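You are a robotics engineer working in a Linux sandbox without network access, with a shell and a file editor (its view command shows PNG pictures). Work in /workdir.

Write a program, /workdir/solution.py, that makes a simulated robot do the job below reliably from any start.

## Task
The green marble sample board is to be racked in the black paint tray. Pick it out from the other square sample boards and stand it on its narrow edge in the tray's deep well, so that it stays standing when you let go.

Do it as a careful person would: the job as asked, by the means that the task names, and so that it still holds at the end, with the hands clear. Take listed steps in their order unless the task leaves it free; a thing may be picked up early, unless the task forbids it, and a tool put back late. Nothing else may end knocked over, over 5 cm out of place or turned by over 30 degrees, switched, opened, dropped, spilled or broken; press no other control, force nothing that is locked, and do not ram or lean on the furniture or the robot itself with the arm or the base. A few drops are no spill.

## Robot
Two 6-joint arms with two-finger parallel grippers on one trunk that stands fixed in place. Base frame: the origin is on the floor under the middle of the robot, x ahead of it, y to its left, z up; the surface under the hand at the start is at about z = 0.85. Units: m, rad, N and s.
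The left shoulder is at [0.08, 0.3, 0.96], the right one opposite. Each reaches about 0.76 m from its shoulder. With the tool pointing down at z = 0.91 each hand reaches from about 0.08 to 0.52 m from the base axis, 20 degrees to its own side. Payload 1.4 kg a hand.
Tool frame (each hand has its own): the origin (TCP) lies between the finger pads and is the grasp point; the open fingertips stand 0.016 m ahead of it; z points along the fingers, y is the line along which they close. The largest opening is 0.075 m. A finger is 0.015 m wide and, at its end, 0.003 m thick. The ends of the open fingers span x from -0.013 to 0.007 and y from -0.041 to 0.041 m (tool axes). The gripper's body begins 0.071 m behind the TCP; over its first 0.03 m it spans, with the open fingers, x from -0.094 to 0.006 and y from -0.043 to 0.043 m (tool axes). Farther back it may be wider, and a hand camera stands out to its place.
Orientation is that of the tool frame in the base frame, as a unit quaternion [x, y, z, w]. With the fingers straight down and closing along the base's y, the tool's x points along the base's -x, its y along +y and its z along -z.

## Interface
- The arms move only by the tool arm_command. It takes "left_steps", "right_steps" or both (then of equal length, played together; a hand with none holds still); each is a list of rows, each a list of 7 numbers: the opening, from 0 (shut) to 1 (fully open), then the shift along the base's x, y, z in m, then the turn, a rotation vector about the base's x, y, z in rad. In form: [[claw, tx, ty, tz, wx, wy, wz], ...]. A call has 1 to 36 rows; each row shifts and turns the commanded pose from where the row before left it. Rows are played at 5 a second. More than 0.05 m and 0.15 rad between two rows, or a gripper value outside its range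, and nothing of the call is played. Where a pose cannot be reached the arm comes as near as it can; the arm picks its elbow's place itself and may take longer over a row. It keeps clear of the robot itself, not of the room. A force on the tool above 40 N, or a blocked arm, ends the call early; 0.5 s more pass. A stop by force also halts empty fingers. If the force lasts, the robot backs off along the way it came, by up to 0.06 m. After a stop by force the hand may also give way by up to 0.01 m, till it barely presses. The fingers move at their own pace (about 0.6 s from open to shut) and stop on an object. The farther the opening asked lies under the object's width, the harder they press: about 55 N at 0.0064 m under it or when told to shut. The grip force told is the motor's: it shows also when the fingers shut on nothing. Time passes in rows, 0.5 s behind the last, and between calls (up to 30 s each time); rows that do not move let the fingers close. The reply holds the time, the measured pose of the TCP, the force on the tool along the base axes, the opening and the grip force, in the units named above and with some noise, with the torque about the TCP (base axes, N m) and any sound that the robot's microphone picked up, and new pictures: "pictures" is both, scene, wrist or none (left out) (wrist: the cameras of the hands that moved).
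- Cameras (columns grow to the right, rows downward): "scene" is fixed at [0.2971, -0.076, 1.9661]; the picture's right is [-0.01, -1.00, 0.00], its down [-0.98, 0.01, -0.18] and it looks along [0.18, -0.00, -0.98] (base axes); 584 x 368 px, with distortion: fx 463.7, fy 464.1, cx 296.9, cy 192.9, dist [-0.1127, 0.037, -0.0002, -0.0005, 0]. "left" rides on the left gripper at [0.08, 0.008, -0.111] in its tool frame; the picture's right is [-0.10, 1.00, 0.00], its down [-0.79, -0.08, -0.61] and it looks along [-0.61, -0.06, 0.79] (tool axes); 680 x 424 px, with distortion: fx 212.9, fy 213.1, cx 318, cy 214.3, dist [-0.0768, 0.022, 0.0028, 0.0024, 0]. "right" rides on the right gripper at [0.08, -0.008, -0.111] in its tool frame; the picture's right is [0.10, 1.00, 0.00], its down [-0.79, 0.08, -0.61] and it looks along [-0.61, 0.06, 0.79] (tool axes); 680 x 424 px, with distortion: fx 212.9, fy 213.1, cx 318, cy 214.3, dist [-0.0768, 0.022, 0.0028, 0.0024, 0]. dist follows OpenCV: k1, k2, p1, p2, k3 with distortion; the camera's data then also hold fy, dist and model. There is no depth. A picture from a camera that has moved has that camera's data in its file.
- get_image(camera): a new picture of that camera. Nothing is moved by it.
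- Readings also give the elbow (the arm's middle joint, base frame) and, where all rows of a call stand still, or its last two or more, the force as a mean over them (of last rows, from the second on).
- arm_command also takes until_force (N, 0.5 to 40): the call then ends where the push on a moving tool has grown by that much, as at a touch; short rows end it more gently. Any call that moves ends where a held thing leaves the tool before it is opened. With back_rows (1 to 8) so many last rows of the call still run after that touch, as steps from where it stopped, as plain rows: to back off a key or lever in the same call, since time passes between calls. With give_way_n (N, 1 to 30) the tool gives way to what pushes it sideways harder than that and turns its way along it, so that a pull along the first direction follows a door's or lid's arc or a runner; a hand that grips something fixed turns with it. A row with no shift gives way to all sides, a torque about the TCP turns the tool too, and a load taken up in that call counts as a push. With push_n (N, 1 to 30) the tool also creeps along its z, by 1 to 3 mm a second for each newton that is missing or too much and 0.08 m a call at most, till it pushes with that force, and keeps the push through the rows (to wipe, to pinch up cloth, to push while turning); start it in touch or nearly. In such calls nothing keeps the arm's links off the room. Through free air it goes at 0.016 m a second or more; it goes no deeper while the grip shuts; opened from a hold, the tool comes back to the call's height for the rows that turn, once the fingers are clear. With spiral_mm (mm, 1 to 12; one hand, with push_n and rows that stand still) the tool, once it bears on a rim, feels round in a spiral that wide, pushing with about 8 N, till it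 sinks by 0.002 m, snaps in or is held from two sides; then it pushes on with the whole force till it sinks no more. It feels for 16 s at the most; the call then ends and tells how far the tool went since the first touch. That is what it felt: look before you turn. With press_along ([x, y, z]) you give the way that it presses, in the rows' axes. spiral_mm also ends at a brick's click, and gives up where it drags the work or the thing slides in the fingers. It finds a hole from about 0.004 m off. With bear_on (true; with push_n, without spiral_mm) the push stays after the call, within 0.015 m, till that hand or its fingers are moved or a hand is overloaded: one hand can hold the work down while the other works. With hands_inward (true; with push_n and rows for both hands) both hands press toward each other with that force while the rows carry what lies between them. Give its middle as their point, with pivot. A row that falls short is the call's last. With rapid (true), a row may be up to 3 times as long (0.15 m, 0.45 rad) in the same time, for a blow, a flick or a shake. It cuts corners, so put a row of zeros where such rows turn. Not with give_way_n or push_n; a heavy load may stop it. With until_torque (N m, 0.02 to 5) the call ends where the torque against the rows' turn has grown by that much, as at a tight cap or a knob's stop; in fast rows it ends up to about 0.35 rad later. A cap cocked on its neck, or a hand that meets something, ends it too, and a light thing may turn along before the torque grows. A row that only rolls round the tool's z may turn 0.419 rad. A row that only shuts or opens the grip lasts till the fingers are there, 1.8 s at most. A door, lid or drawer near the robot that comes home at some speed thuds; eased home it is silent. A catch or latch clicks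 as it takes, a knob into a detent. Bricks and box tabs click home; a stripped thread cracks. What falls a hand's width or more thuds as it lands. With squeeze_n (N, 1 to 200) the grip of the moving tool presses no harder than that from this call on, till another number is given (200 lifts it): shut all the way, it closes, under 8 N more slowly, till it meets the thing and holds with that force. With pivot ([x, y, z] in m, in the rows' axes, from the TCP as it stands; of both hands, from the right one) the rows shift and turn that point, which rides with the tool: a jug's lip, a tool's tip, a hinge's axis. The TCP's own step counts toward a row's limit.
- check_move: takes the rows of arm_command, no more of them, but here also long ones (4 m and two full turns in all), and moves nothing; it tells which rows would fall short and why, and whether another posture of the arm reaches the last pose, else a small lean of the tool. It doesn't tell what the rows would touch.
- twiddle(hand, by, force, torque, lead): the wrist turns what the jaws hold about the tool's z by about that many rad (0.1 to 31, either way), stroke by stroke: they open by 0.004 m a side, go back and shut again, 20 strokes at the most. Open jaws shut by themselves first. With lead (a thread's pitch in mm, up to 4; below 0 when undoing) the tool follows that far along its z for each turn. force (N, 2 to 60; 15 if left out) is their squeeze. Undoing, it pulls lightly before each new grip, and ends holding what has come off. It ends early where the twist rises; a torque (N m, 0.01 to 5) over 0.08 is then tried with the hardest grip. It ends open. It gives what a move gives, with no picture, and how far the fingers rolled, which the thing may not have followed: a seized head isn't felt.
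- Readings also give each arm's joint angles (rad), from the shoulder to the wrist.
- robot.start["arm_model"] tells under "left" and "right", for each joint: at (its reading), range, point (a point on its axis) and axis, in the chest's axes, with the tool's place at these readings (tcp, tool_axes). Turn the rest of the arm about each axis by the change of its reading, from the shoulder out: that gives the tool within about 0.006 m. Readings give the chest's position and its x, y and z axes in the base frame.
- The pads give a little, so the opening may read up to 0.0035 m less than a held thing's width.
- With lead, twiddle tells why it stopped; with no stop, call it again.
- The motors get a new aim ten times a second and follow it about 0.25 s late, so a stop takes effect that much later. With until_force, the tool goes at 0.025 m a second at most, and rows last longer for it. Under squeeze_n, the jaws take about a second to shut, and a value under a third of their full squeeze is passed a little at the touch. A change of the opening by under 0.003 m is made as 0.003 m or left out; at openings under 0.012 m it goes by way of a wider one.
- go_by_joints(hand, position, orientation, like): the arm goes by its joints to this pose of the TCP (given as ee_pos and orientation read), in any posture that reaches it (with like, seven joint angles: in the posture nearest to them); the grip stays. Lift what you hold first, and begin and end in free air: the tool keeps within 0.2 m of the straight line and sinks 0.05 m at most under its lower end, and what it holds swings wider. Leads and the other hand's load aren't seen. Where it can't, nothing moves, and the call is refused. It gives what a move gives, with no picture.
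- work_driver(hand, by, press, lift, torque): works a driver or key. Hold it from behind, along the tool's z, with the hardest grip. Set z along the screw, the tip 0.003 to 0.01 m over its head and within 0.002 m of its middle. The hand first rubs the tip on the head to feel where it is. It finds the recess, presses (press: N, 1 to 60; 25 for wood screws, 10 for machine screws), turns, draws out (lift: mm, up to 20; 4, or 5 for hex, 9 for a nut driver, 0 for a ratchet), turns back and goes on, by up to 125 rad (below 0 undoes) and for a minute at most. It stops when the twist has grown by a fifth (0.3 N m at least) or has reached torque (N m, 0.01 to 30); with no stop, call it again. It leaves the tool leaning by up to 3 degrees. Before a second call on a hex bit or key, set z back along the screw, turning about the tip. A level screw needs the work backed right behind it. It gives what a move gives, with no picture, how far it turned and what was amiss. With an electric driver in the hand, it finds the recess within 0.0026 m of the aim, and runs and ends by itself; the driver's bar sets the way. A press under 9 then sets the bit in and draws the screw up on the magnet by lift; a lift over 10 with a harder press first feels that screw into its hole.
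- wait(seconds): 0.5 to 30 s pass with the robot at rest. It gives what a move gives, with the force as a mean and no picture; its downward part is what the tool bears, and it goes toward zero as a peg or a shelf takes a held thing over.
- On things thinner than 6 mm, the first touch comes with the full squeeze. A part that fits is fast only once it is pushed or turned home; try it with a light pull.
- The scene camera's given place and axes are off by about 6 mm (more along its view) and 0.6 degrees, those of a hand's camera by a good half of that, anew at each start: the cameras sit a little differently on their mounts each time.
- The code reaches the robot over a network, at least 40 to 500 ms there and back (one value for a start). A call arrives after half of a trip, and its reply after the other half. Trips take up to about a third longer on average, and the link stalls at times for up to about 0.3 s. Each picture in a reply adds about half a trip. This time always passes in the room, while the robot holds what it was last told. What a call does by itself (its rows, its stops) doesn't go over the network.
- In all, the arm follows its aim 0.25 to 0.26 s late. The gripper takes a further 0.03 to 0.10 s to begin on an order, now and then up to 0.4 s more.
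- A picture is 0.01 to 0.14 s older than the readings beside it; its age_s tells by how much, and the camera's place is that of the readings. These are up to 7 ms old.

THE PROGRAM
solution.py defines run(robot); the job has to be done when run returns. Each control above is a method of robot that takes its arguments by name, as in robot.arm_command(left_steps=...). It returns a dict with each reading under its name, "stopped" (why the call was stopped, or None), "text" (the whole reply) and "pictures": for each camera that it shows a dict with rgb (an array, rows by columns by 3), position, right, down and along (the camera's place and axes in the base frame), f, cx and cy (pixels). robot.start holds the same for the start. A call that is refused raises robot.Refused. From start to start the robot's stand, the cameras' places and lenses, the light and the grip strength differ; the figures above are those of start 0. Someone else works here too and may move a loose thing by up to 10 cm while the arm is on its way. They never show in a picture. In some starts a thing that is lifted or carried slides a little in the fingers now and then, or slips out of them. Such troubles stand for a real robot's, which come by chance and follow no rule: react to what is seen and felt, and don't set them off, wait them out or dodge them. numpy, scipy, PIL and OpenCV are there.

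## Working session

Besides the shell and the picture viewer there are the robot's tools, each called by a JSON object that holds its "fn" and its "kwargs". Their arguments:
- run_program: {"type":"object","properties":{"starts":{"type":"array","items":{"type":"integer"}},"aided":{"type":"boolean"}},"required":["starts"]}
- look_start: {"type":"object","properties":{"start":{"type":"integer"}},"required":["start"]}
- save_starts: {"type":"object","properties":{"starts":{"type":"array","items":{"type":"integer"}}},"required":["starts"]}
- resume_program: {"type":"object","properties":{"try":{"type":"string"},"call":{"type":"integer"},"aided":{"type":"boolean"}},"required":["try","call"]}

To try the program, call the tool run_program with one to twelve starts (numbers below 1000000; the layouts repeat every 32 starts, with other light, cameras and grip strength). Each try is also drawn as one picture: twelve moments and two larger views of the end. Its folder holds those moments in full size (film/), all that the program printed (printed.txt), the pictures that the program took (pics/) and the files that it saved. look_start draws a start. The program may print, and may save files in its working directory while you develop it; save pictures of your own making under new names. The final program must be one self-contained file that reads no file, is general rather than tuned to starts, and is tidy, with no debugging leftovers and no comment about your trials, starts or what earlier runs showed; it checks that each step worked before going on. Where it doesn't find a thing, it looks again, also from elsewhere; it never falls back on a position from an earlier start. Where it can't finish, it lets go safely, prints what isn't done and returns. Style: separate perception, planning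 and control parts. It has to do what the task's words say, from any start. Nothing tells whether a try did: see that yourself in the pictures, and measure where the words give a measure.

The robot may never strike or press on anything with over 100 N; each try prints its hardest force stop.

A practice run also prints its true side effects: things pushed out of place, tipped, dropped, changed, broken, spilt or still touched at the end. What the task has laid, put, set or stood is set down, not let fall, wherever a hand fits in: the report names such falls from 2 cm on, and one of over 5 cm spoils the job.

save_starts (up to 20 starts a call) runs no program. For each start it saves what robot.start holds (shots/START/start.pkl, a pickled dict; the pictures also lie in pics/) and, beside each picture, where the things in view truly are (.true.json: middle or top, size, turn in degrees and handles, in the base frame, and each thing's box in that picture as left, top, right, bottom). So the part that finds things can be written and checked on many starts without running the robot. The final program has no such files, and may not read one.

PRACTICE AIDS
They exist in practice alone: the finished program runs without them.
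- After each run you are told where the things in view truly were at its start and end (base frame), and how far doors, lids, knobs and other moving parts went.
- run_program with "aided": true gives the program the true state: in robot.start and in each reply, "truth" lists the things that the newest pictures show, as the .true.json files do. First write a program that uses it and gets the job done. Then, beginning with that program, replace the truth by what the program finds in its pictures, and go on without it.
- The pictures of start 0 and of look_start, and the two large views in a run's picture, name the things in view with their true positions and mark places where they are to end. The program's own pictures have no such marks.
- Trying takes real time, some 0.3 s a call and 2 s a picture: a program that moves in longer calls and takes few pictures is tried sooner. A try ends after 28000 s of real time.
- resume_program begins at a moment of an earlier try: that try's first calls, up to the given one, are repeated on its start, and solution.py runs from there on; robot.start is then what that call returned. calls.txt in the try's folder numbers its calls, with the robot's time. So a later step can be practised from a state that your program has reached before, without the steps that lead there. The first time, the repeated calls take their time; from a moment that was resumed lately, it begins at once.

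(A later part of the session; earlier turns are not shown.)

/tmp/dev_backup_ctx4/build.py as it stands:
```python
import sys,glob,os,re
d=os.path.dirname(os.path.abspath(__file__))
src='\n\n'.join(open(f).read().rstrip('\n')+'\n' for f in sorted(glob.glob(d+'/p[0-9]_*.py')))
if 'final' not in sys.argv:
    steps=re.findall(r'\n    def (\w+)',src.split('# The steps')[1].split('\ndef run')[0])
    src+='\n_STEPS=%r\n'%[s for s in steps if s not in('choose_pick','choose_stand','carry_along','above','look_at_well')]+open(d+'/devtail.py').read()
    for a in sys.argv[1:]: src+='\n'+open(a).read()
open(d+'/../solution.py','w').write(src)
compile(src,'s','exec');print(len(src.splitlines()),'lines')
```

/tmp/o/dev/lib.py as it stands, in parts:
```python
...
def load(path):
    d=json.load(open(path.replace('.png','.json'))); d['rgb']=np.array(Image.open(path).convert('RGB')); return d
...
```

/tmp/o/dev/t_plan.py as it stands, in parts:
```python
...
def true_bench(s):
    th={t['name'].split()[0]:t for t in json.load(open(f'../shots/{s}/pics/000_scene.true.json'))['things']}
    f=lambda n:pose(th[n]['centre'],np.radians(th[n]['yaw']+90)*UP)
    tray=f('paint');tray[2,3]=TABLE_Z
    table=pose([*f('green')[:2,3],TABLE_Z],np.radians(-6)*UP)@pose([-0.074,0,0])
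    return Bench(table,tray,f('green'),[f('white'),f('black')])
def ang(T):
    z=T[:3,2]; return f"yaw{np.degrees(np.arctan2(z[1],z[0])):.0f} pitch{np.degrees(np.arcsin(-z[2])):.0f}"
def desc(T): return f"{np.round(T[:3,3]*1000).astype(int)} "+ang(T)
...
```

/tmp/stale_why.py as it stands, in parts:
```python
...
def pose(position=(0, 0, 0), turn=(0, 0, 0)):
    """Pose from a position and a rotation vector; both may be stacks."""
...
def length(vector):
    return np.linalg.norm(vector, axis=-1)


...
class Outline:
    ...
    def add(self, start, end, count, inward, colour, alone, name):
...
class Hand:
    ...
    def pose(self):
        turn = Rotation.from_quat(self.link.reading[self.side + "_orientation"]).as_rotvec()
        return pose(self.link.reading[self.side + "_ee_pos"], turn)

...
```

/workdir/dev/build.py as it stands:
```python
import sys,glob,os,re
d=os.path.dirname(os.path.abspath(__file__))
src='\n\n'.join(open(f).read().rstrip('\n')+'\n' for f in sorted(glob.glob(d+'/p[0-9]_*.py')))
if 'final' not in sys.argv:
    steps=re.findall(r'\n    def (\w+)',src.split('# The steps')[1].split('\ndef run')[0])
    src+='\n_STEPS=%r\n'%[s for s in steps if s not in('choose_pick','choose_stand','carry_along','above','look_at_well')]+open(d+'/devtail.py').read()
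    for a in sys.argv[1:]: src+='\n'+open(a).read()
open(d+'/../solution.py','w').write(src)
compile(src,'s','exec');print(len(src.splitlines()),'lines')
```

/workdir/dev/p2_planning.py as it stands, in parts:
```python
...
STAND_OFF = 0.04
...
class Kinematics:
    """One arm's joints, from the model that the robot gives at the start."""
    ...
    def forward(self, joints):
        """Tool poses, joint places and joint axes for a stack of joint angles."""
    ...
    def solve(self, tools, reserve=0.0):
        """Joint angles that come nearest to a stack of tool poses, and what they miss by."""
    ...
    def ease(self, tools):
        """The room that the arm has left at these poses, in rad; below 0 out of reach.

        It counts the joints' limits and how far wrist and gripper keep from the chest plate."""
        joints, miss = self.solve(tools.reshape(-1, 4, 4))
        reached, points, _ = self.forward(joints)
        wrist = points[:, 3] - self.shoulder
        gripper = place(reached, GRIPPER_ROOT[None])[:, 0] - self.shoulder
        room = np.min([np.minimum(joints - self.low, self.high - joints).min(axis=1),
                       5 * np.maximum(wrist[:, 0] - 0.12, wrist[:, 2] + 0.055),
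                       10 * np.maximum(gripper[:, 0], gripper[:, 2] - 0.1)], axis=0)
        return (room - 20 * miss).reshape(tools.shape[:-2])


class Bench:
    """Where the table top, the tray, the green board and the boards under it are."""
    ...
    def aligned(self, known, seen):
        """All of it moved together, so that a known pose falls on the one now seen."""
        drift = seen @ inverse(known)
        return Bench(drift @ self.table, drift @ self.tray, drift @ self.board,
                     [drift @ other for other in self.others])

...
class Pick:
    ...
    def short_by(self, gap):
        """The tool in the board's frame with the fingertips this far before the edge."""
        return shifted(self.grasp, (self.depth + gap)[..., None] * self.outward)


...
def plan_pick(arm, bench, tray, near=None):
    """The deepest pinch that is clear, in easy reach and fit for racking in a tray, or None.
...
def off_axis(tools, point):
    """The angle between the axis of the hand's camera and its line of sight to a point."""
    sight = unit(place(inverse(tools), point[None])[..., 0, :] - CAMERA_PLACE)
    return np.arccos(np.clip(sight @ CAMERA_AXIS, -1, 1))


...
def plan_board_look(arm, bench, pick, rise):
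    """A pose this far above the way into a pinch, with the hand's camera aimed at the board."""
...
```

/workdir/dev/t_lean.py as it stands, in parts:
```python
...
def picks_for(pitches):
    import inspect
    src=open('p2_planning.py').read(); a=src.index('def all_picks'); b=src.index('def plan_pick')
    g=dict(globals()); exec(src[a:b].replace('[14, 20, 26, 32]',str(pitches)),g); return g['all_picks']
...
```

```bash
cd /workdir/dev; cat > t_look.py <<'EOF'
from t_plan import *
seen=set()
for s in range(32):
    b=true_bench(s); key=tuple(b.board[:2,3].round(2))
    if key in seen: continue
    seen.add(key)
    st=pickle.load(open(f'../shots/{s}/start.pkl','rb'));arm=Kinematics(st,'right')
    for d in ([0,0,0],[-0.012,0.015,0.008]):
        b2=b.aligned(np.eye(4),pose(d))
        p0=plan_pick(arm,Bench(b2.table,b2.tray,b2.board),b2.tray); p=plan_pick(arm,b2,b2.tray,p0)
        Ls=np.array([plan_board_look(arm,b2,p0,r) for r in (0.09,0.025)]+[b2.board@p.short_by(STAND_OFF)])
        j5=arm.forward(arm.solve(Ls)[0])[1][:,4]
        print(key,desc(p0.grasp),'|',desc(p.grasp),'|',[ang(L) for L in Ls[:2]],length(j5[:,:2]-[0.08,0.3]).round(3),np.degrees(off_axis(Ls,b2.board[:3,3])).round())
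EOF
python3 t_look.py 2>&1 | sed 's/np.float64//g'; python3 - <<'EOF'
def sub(path, old, new):
    s=open(path).read()
    assert s.count(old)==1, (path, old, s.count(old))
    open(path,'w').write(s.replace(old,new))
sub('p2_planning.py','''        It counts the joints' limits and how far wrist and gripper keep from the chest plate."""''',
'''        It counts the joints' limits, and how far wrist and gripper keep from the chest plate
        and from the other arm's shoulder."""''')
sub('p2_planning.py','''        room = np.min([np.minimum''','''        across = points[:, 4, :2] - self.shoulder[:2] * [1, -1]
        room = np.min([np.minimum''')
sub('p2_planning.py','''                       10 * np.maximum(gripper[:, 0], gripper[:, 2] - 0.1)], axis=0)''',
'''                       10 * np.maximum(gripper[:, 0], gripper[:, 2] - 0.1),
                       8 * (length(across) - 0.075)], axis=0)''')
EOF
echo; python3 t_look.py 2>&1 | sed 's/np.float64//g'
```

```text
((0.51), (0.1)) [-40 -43   9] yaw30 pitch14 | [-49 -55  11] yaw30 pitch14 | ['yaw1 pitch31', 'yaw1 pitch14'] [0.242 0.233 0.326] [15. 12. 23.]
((0.51), (0.1)) [-41 -44  10] yaw40 pitch14 | [-47 -56  11] yaw40 pitch14 | ['yaw11 pitch31', 'yaw11 pitch14'] [0.241 0.238 0.338] [19. 17. 27.]
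((0.41), (0.2)) [-40 -43   9] yaw30 pitch14 | [-49 -55  11] yaw30 pitch14 | ['yaw1 pitch31', 'yaw1 pitch14'] [0.089 0.08  0.19 ] [15. 12. 23.]
((0.41), (0.2)) [-40 -31   9] yaw30 pitch14 | [-49 -55  11] yaw30 pitch14 | ['yaw1 pitch14', 'yaw1 pitch14'] [0.049 0.049 0.172] [20. 15. 23.]
((0.46), (0.25)) [-40 -43   9] yaw30 pitch14 | [-49 -55  11] yaw30 pitch14 | ['yaw1 pitch23', 'yaw1 pitch14'] [0.104 0.096 0.168] [16. 12. 23.]
((0.46), (0.25)) [-41 -32  10] yaw40 pitch14 | [-47 -56  11] yaw40 pitch14 | ['yaw11 pitch31', 'yaw11 pitch14'] [0.101 0.082 0.18 ] [21. 19. 27.]
((0.46), (0.15)) [-40 -43   9] yaw30 pitch14 | [-49 -55  11] yaw30 pitch14 | ['yaw1 pitch31', 'yaw1 pitch14'] [0.165 0.157 0.256] [15. 12. 23.]
((0.46), (0.15)) [-41 -44  10] yaw40 pitch14 | [-47 -56  11] yaw40 pitch14 | ['yaw11 pitch31', 'yaw11 pitch14'] [0.165 0.165 0.27 ] [19. 17. 27.]
((0.46), (0.1)) [-40 -43   9] yaw30 pitch14 | [-49 -55  11] yaw30 pitch14 | ['yaw1 pitch31', 'yaw1 pitch14'] [0.205 0.201 0.304] [15. 12. 23.]
((0.46), (0.1)) [-40 -31   9] yaw30 pitch14 | [-49 -55  11] yaw30 pitch14 | ['yaw1 pitch31', 'yaw1 pitch14'] [0.174 0.169 0.285] [17. 15. 23.]
((0.41), (0.1)) [-38 -30   8] yaw20 pitch14 | [-47 -54  10] yaw20 pitch14 | ['yaw-9 pitch23', 'yaw-1 pitch14'] [0.138 0.152 0.254] [15. 13. 19.]
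((0.41), (0.1)) [-40 -43   9] yaw30 pitch14 | [-49 -55  11] yaw30 pitch14 | ['yaw1 pitch31', 'yaw1 pitch14'] [0.158 0.156 0.271] [15. 12. 23.]
((0.41), (0.15)) [-38 -42   8] yaw20 pitch14 | [-47 -54  10] yaw20 pitch14 | ['yaw-9 pitch23', 'yaw6 pitch14'] [0.104 0.139 0.205] [13. 15. 19.]
((0.41), (0.15)) [-40 -43   9] yaw30 pitch14 | [-49 -55  11] yaw30 pitch14 | ['yaw1 pitch31', 'yaw1 pitch14'] [0.111 0.106 0.221] [15. 12. 23.]

((0.51), (0.1)) [-40 -43   9] yaw30 pitch14 | [-49 -55  11] yaw30 pitch14 | ['yaw1 pitch31', 'yaw1 pitch14'] [0.242 0.233 0.326] [15. 12. 23.]
((0.51), (0.1)) [-41 -44  10] yaw40 pitch14 | [-47 -56  11] yaw40 pitch14 | ['yaw11 pitch31', 'yaw11 pitch14'] [0.241 0.238 0.338] [19. 17. 27.]
((0.41), (0.2)) [-40 -43   9] yaw30 pitch14 | [-49 -55  11] yaw30 pitch14 | ['yaw9 pitch31', 'yaw9 pitch14'] [0.103 0.102 0.19 ] [18. 16. 23.]
((0.41), (0.2)) [-40 -55   9] yaw30 pitch14 | [-49 -55  11] yaw30 pitch14 | ['yaw9 pitch14', 'yaw9 pitch14'] [0.094 0.094 0.172] [19. 14. 23.]
((0.46), (0.25)) [-40 -43   9] yaw30 pitch14 | [-49 -55  11] yaw30 pitch14 | ['yaw1 pitch14', 'yaw1 pitch14'] [0.096 0.096 0.168] [18. 12. 23.]
((0.46), (0.25)) [-41 -32  10] yaw40 pitch14 | [-47 -56  11] yaw40 pitch14 | ['yaw19 pitch31', 'yaw19 pitch14'] [0.104 0.095 0.18 ] [24. 22. 27.]
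((0.46), (0.15)) [-40 -43   9] yaw30 pitch14 | [-49 -55  11] yaw30 pitch14 | ['yaw1 pitch31', 'yaw1 pitch14'] [0.165 0.157 0.256] [15. 12. 23.]
((0.46), (0.15)) [-40 -43   9] yaw30 pitch14 | [-49 -55  11] yaw30 pitch14 | ['yaw1 pitch31', 'yaw1 pitch14'] [0.145 0.136 0.237] [15. 12. 23.]
((0.46), (0.1)) [-40 -43   9] yaw30 pitch14 | [-49 -55  11] yaw30 pitch14 | ['yaw1 pitch31', 'yaw1 pitch14'] [0.205 0.201 0.304] [15. 12. 23.]
((0.46), (0.1)) [-40 -31   9] yaw30 pitch14 | [-49 -55  11] yaw30 pitch14 | ['yaw1 pitch31', 'yaw1 pitch14'] [0.174 0.169 0.285] [17. 15. 23.]
((0.41), (0.1)) [-38 -30   8] yaw20 pitch14 | [-47 -54  10] yaw20 pitch14 | ['yaw-9 pitch23', 'yaw-1 pitch14'] [0.138 0.152 0.254] [15. 13. 19.]
((0.41), (0.1)) [-38 -42   8] yaw20 pitch14 | [-47 -54  10] yaw20 pitch14 | ['yaw-9 pitch23', 'yaw6 pitch14'] [0.13  0.17  0.236] [13. 15. 19.]
((0.41), (0.15)) [-38 -54   8] yaw20 pitch14 | [-47 -54  10] yaw20 pitch14 | ['yaw-1 pitch23', 'yaw6 pitch14'] [0.129 0.151 0.205] [14. 13. 19.]
((0.41), (0.15)) [-41 -44  10] yaw40 pitch14 | [-47 -56  11] yaw40 pitch14 | ['yaw11 pitch31', 'yaw11 pitch14'] [0.137 0.144 0.254] [19. 17. 27.]
```

```bash
cd /workdir/dev; python3 build.py; python3 - <<'EOF'
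import json,collections
d=collections.defaultdict(list)
for s in range(32):
    th={t['name'].split()[0]:t for t in json.load(open(f'../shots/{s}/pics/000_scene.true.json'))['things']}
    d[tuple(round(v,2) for v in th['green']['centre'][:2])].append(s)
print(dict(d))
EOF
```

```text
1522 lines
{(0.51, 0.1): [0, 7], (0.41, 0.2): [1, 8], (0.46, 0.25): [2, 9, 14], (0.46, 0.15): [3, 10, 15, 19], (0.46, 0.1): [4, 11, 16, 20, 23], (0.41, 0.1): [5, 12, 17, 21, 24, 26], (0.41, 0.15): [6, 13, 18, 22, 25, 27, 28, 29, 30, 31]}
```

{"fn": "run_program", "kwargs": {"starts": [257,264,289,296,321,328,258,265,270,290,256,263], "aided": true}}

```text
start 257: the program ran to its end; ended at 76 s after 46 calls; force stops 0; side effects: none; picture: runs/034_start257/film.png
truly, at the start (base frame, m): green marble sample middle [0.41, 0.2, 0.895], turned -90.0 degrees; paint tray middle [0.5, -0.2, 0.882], turned -90.0 degrees; white marble sample middle [0.44, 0.2, 0.877], turned -75.0 degrees; black marble sample middle [0.45, 0.2, 0.859], turned -90.0 degrees; long stirring stick middle [0.67, 0.5, 0.854], turned -90.0 degrees; rough sample board middle [0.58, 0.69, 0.859], turned -90.0 degrees
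truly, at the end (base frame, m): green marble sample middle [0.499, -0.105, 0.929], turned -180.0 degrees; paint tray middle [0.5, -0.2, 0.882], turned -90.0 degrees; white marble sample middle [0.44, 0.2, 0.877], turned -75.0 degrees; black marble sample middle [0.45, 0.2, 0.859], turned -90.0 degrees; long stirring stick middle [0.67, 0.5, 0.854], turned -90.0 degrees; rough sample board middle [0.58, 0.69, 0.859], turned -90.0 degrees
Done: the green board stands on its edge in the tray's well.

start 264: the program ran to its end; ended at 76 s after 45 calls; force stops 0; side effects: none; picture: runs/034_start264/film.png
truly, at the start (base frame, m): green marble sample middle [0.41, 0.2, 0.895], turned -90.0 degrees; paint tray middle [0.5, -0.2, 0.882], turned -90.0 degrees; white marble sample middle [0.44, 0.2, 0.877], turned -75.0 degrees; black marble sample middle [0.45, 0.2, 0.859], turned -90.0 degrees; long stirring stick middle [0.67, 0.5, 0.854], turned -90.0 degrees; rough sample board middle [0.58, 0.69, 0.859], turned -90.0 degrees
truly, at the end (base frame, m): green marble sample middle [0.498, -0.103, 0.929], turned 180.0 degrees; paint tray middle [0.5, -0.2, 0.882], turned -90.0 degrees; white marble sample middle [0.444, 0.201, 0.877], turned -73.0 degrees; black marble sample middle [0.45, 0.2, 0.859], turned -90.0 degrees; long stirring stick middle [0.67, 0.5, 0.854], turned -90.0 degrees; rough sample board middle [0.58, 0.69, 0.859], turned -90.0 degrees
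Done: the green board stands on its edge in the tray's well.

start 289: the program ran to its end; ended at 76 s after 47 calls; force stops 0; side effects: none; picture: runs/034_start289/film.png
truly, at the start (base frame, m): green marble sample middle [0.41, 0.2, 0.895], turned -90.0 degrees; paint tray middle [0.5, -0.2, 0.882], turned -90.0 degrees; white marble sample middle [0.44, 0.2, 0.877], turned -75.0 degrees; black marble sample middle [0.45, 0.2, 0.859], turned -90.0 degrees; long stirring stick middle [0.67, 0.5, 0.854], turned -90.0 degrees; rough sample board middle [0.58, 0.69, 0.859], turned -90.0 degrees
truly, at the end (base frame, m): green marble sample middle [0.5, -0.103, 0.929], turned 180.0 degrees; paint tray middle [0.5, -0.2, 0.882], turned -90.0 degrees; white marble sample middle [0.44, 0.2, 0.877], turned -75.0 degrees; black marble sample middle [0.45, 0.2, 0.859], turned -90.0 degrees; long stirring stick middle [0.67, 0.5, 0.854], turned -90.0 degrees; rough sample board middle [0.58, 0.69, 0.859], turned -90.0 degrees
Done: the green board stands on its edge in the tray's well.

start 296: the program ran to its end; ended at 83 s after 48 calls; force stops 0; side effects: none; picture: runs/034_start296/film.png
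truly, at the start (base frame, m): green marble sample middle [0.41, 0.2, 0.895], turned -90.0 degrees; paint tray middle [0.5, -0.2, 0.882], turned -90.0 degrees; white marble sample middle [0.44, 0.2, 0.877], turned -75.0 degrees; black marble sample middle [0.45, 0.2, 0.859], turned -90.0 degrees; long stirring stick middle [0.67, 0.5, 0.854], turned -90.0 degrees; rough sample board middle [0.58, 0.69, 0.859], turned -90.0 degrees
truly, at the end (base frame, m): green marble sample middle [0.501, -0.103, 0.929], turned 180.0 degrees; paint tray middle [0.5, -0.2, 0.882], turned -90.0 degrees; white marble sample middle [0.443, 0.201, 0.877], turned -74.0 degrees; black marble sample middle [0.45, 0.2, 0.859], turned -90.0 degrees; long stirring stick middle [0.67, 0.5, 0.854], turned -90.0 degrees; rough sample board middle [0.58, 0.69, 0.859], turned -90.0 degrees
Done: the green board stands on its edge in the tray's well.

start 321: the program ran to its end; ended at 94 s after 54 calls; force stops 0; side effects: none; picture: runs/034_start321/film.png
truly, at the start (base frame, m): green marble sample middle [0.41, 0.2, 0.895], turned -90.0 degrees; paint tray middle [0.5, -0.2, 0.882], turned -90.0 degrees; white marble sample middle [0.44, 0.2, 0.877], turned -75.0 degrees; black marble sample middle [0.45, 0.2, 0.859], turned -90.0 degrees; long stirring stick middle [0.67, 0.5, 0.854], turned -90.0 degrees; rough sample board middle [0.58, 0.69, 0.859], turned -90.0 degrees
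truly, at the end (base frame, m): green marble sample middle [0.497, -0.102, 0.929], turned -179.0 degrees; paint tray middle [0.5, -0.2, 0.882], turned -90.0 degrees; white marble sample middle [0.44, 0.2, 0.877], turned -75.0 degrees; black marble sample middle [0.45, 0.2, 0.859], turned -90.0 degrees; long stirring stick middle [0.67, 0.5, 0.854], turned -90.0 degrees; rough sample board middle [0.58, 0.69, 0.859], turned -90.0 degrees
Done: the green board stands on its edge in the tray's well.

start 328: the program ran to its end; ended at 72 s after 45 calls; force stops 0; side effects: none; picture: runs/034_start328/film.png
truly, at the start (base frame, m): green marble sample middle [0.41, 0.2, 0.895], turned -90.0 degrees; paint tray middle [0.5, -0.2, 0.882], turned -90.0 degrees; white marble sample middle [0.44, 0.2, 0.877], turned -75.0 degrees; black marble sample middle [0.45, 0.2, 0.859], turned -90.0 degrees; long stirring stick middle [0.67, 0.5, 0.854], turned -90.0 degrees; rough sample board middle [0.58, 0.69, 0.859], turned -90.0 degrees
truly, at the end (base frame, m): green marble sample middle [0.501, -0.101, 0.929], turned -179.0 degrees; paint tray middle [0.5, -0.2, 0.882], turned -90.0 degrees; white marble sample middle [0.442, 0.2, 0.877], turned -74.0 degrees; black marble sample middle [0.45, 0.2, 0.859], turned -90.0 degrees; long stirring stick middle [0.67, 0.5, 0.854], turned -90.0 degrees; rough sample board middle [0.58, 0.69, 0.859], turned -90.0 degrees
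Done: the green board stands on its edge in the tray's well.

start 258: the program ran to its end; ended at 87 s after 48 calls; force stops 0; side effects: none; picture: runs/034_start258/film.png
truly, at the start (base frame, m): green marble sample middle [0.46, 0.25, 0.895], turned -90.0 degrees; paint tray middle [0.55, -0.15, 0.882], turned -90.0 degrees; white marble sample middle [0.49, 0.25, 0.877], turned -75.0 degrees; black marble sample middle [0.5, 0.25, 0.859], turned -90.0 degrees
truly, at the end (base frame, m): green marble sample middle [0.545, -0.054, 0.929], turned 179.0 degrees; paint tray middle [0.55, -0.15, 0.882], turned -90.0 degrees; white marble sample middle [0.493, 0.251, 0.877], turned -74.0 degrees; black marble sample middle [0.5, 0.25, 0.859], turned -90.0 degrees
Done: the green board stands on its edge in the tray's well.

start 265: the program ran to its end; ended at 92 s after 49 calls; force stops 0; side effects: none; picture: runs/034_start265/film.png
truly, at the start (base frame, m): green marble sample middle [0.46, 0.25, 0.895], turned -90.0 degrees; paint tray middle [0.55, -0.15, 0.882], turned -90.0 degrees; white marble sample middle [0.49, 0.25, 0.877], turned -75.0 degrees; black marble sample middle [0.5, 0.25, 0.859], turned -90.0 degrees
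truly, at the end (base frame, m): green marble sample middle [0.513, -0.054, 0.929], turned -169.0 degrees; paint tray middle [0.55, -0.15, 0.882], turned -90.0 degrees; white marble sample middle [0.49, 0.25, 0.877], turned -75.0 degrees; black marble sample middle [0.5, 0.25, 0.859], turned -90.0 degrees
Done: the green board stands on its edge in the tray's well.

start 270: the program ran to its end; ended at 89 s after 50 calls; force stops 0; side effects: none; picture: runs/034_start270/film.png
truly, at the start (base frame, m): green marble sample middle [0.46, 0.25, 0.895], turned -90.0 degrees; paint tray middle [0.55, -0.15, 0.882], turned -90.0 degrees; white marble sample middle [0.49, 0.25, 0.877], turned -75.0 degrees; black marble sample middle [0.5, 0.25, 0.859], turned -90.0 degrees
truly, at the end (base frame, m): green marble sample middle [0.547, -0.05, 0.929], turned 180.0 degrees; paint tray middle [0.551, -0.15, 0.882], turned -90.0 degrees; white marble sample middle [0.49, 0.25, 0.877], turned -75.0 degrees; black marble sample middle [0.5, 0.25, 0.859], turned -90.0 degrees
Done: the green board stands on its edge in the tray's well.

start 290: the program ran to its end; ended at 97 s after 56 calls; force stops 0; side effects: none; picture: runs/034_start290/film.png
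truly, at the start (base frame, m): green marble sample middle [0.46, 0.25, 0.895], turned -90.0 degrees; paint tray middle [0.55, -0.15, 0.882], turned -90.0 degrees; white marble sample middle [0.49, 0.25, 0.877], turned -75.0 degrees; black marble sample middle [0.5, 0.25, 0.859], turned -90.0 degrees
truly, at the end (base frame, m): green marble sample middle [0.55, -0.053, 0.929], turned -180.0 degrees; paint tray middle [0.553, -0.149, 0.882], turned -90.0 degrees; white marble sample middle [0.49, 0.25, 0.877], turned -75.0 degrees; black marble sample middle [0.5, 0.25, 0.859], turned -90.0 degrees
Attempt 1: the tray is not where it was last seen.
Attempt 2: the tray is not where it was last seen.
Done: the green board stands on its edge in the tray's well.

start 256: the program ran to its end; ended at 98 s after 54 calls; force stops 0; side effects: none; picture: runs/034_start256/film.png
truly, at the start (base frame, m): green marble sample middle [0.51, 0.1, 0.895], turned -90.0 degrees; paint tray middle [0.6, -0.3, 0.882], turned -90.0 degrees; white marble sample middle [0.54, 0.1, 0.877], turned -75.0 degrees; black marble sample middle [0.55, 0.1, 0.859], turned -90.0 degrees; long stirring stick middle [0.77, 0.4, 0.854], turned -90.0 degrees; rough sample board middle [0.68, 0.59, 0.859], turned -90.0 degrees
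truly, at the end (base frame, m): green marble sample middle [0.597, -0.203, 0.929], turned 180.0 degrees; paint tray middle [0.6, -0.3, 0.882], turned -90.0 degrees; white marble sample middle [0.541, 0.1, 0.877], turned -75.0 degrees; black marble sample middle [0.55, 0.1, 0.859], turned -90.0 degrees
Done: the green board stands on its edge in the tray's well.

start 263: the program ran to its end; ended at 85 s after 48 calls; force stops 0; side effects: none; picture: runs/034_start263/film.png
truly, at the start (base frame, m): green marble sample middle [0.51, 0.1, 0.895], turned -90.0 degrees; paint tray middle [0.6, -0.3, 0.882], turned -90.0 degrees; white marble sample middle [0.54, 0.1, 0.877], turned -75.0 degrees; black marble sample middle [0.55, 0.1, 0.859], turned -90.0 degrees; long stirring stick middle [0.77, 0.4, 0.854], turned -90.0 degrees; rough sample board middle [0.68, 0.59, 0.859], turned -90.0 degrees
truly, at the end (base frame, m): green marble sample middle [0.583, -0.205, 0.929], turned -180.0 degrees; paint tray middle [0.6, -0.3, 0.882], turned -90.0 degrees; white marble sample middle [0.546, 0.101, 0.877], turned -72.0 degrees; black marble sample middle [0.551, 0.1, 0.859], turned -90.0 degrees
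Done: the green board stands on its edge in the tray's well.
```

```bash
cd /workdir/dev; ls; cat runs/034_start290/log.txt 2>/dev/null | head -150; ls /workdir /workdir/runs | head -50
```

```text
base.py
build.py
devtail.py
falls.py
final_028.py
kin.py
lib.py
mont.py
old2
old3
old4
old5
p0_head.py
p1_perception.py
p2_planning.py
p3_control.py
slides.py
summ.py
t1.py
t_carry.py
t_drag.py
t_edge.py
t_fp.py
t_lean.py
t_lever.py
t_look.py
t_path.py
t_pile.py
t_place.py
t_plan.py
t_plan2.py
t_plan3.py
t_probe.py
t_probe2.py
t_scene.py
t_stand.py
t_stand2.py
t_sup.py
t_top.py
t_wrist.py
vis.py
x_blind.py
x_confirm.py
x_drop.py
x_lay.py
x_lever.py
x_probe.py
x_spots.py
x_stale.py
x_weak.py
x_why.py
/workdir:
dev
pics
runs
shots
solution.py
start0

/workdir/runs:
002_start1
004_start3
005_start3
006_start0
006_start1
006_start10
006_start11
006_start12
006_start2
006_start4
006_start5
006_start6
006_start7
006_start8
006_start9
007_start5
008_start0
009_start0
010_start4
011_start0
011_start1
011_start10
011_start11
011_start12
011_start2
011_start3
011_start5
011_start6
011_start7
011_start8
011_start9
012_start0
012_start32
012_start33
012_start34
012_start35
012_start36
012_start37
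012_start38
012_start39
012_start40
```

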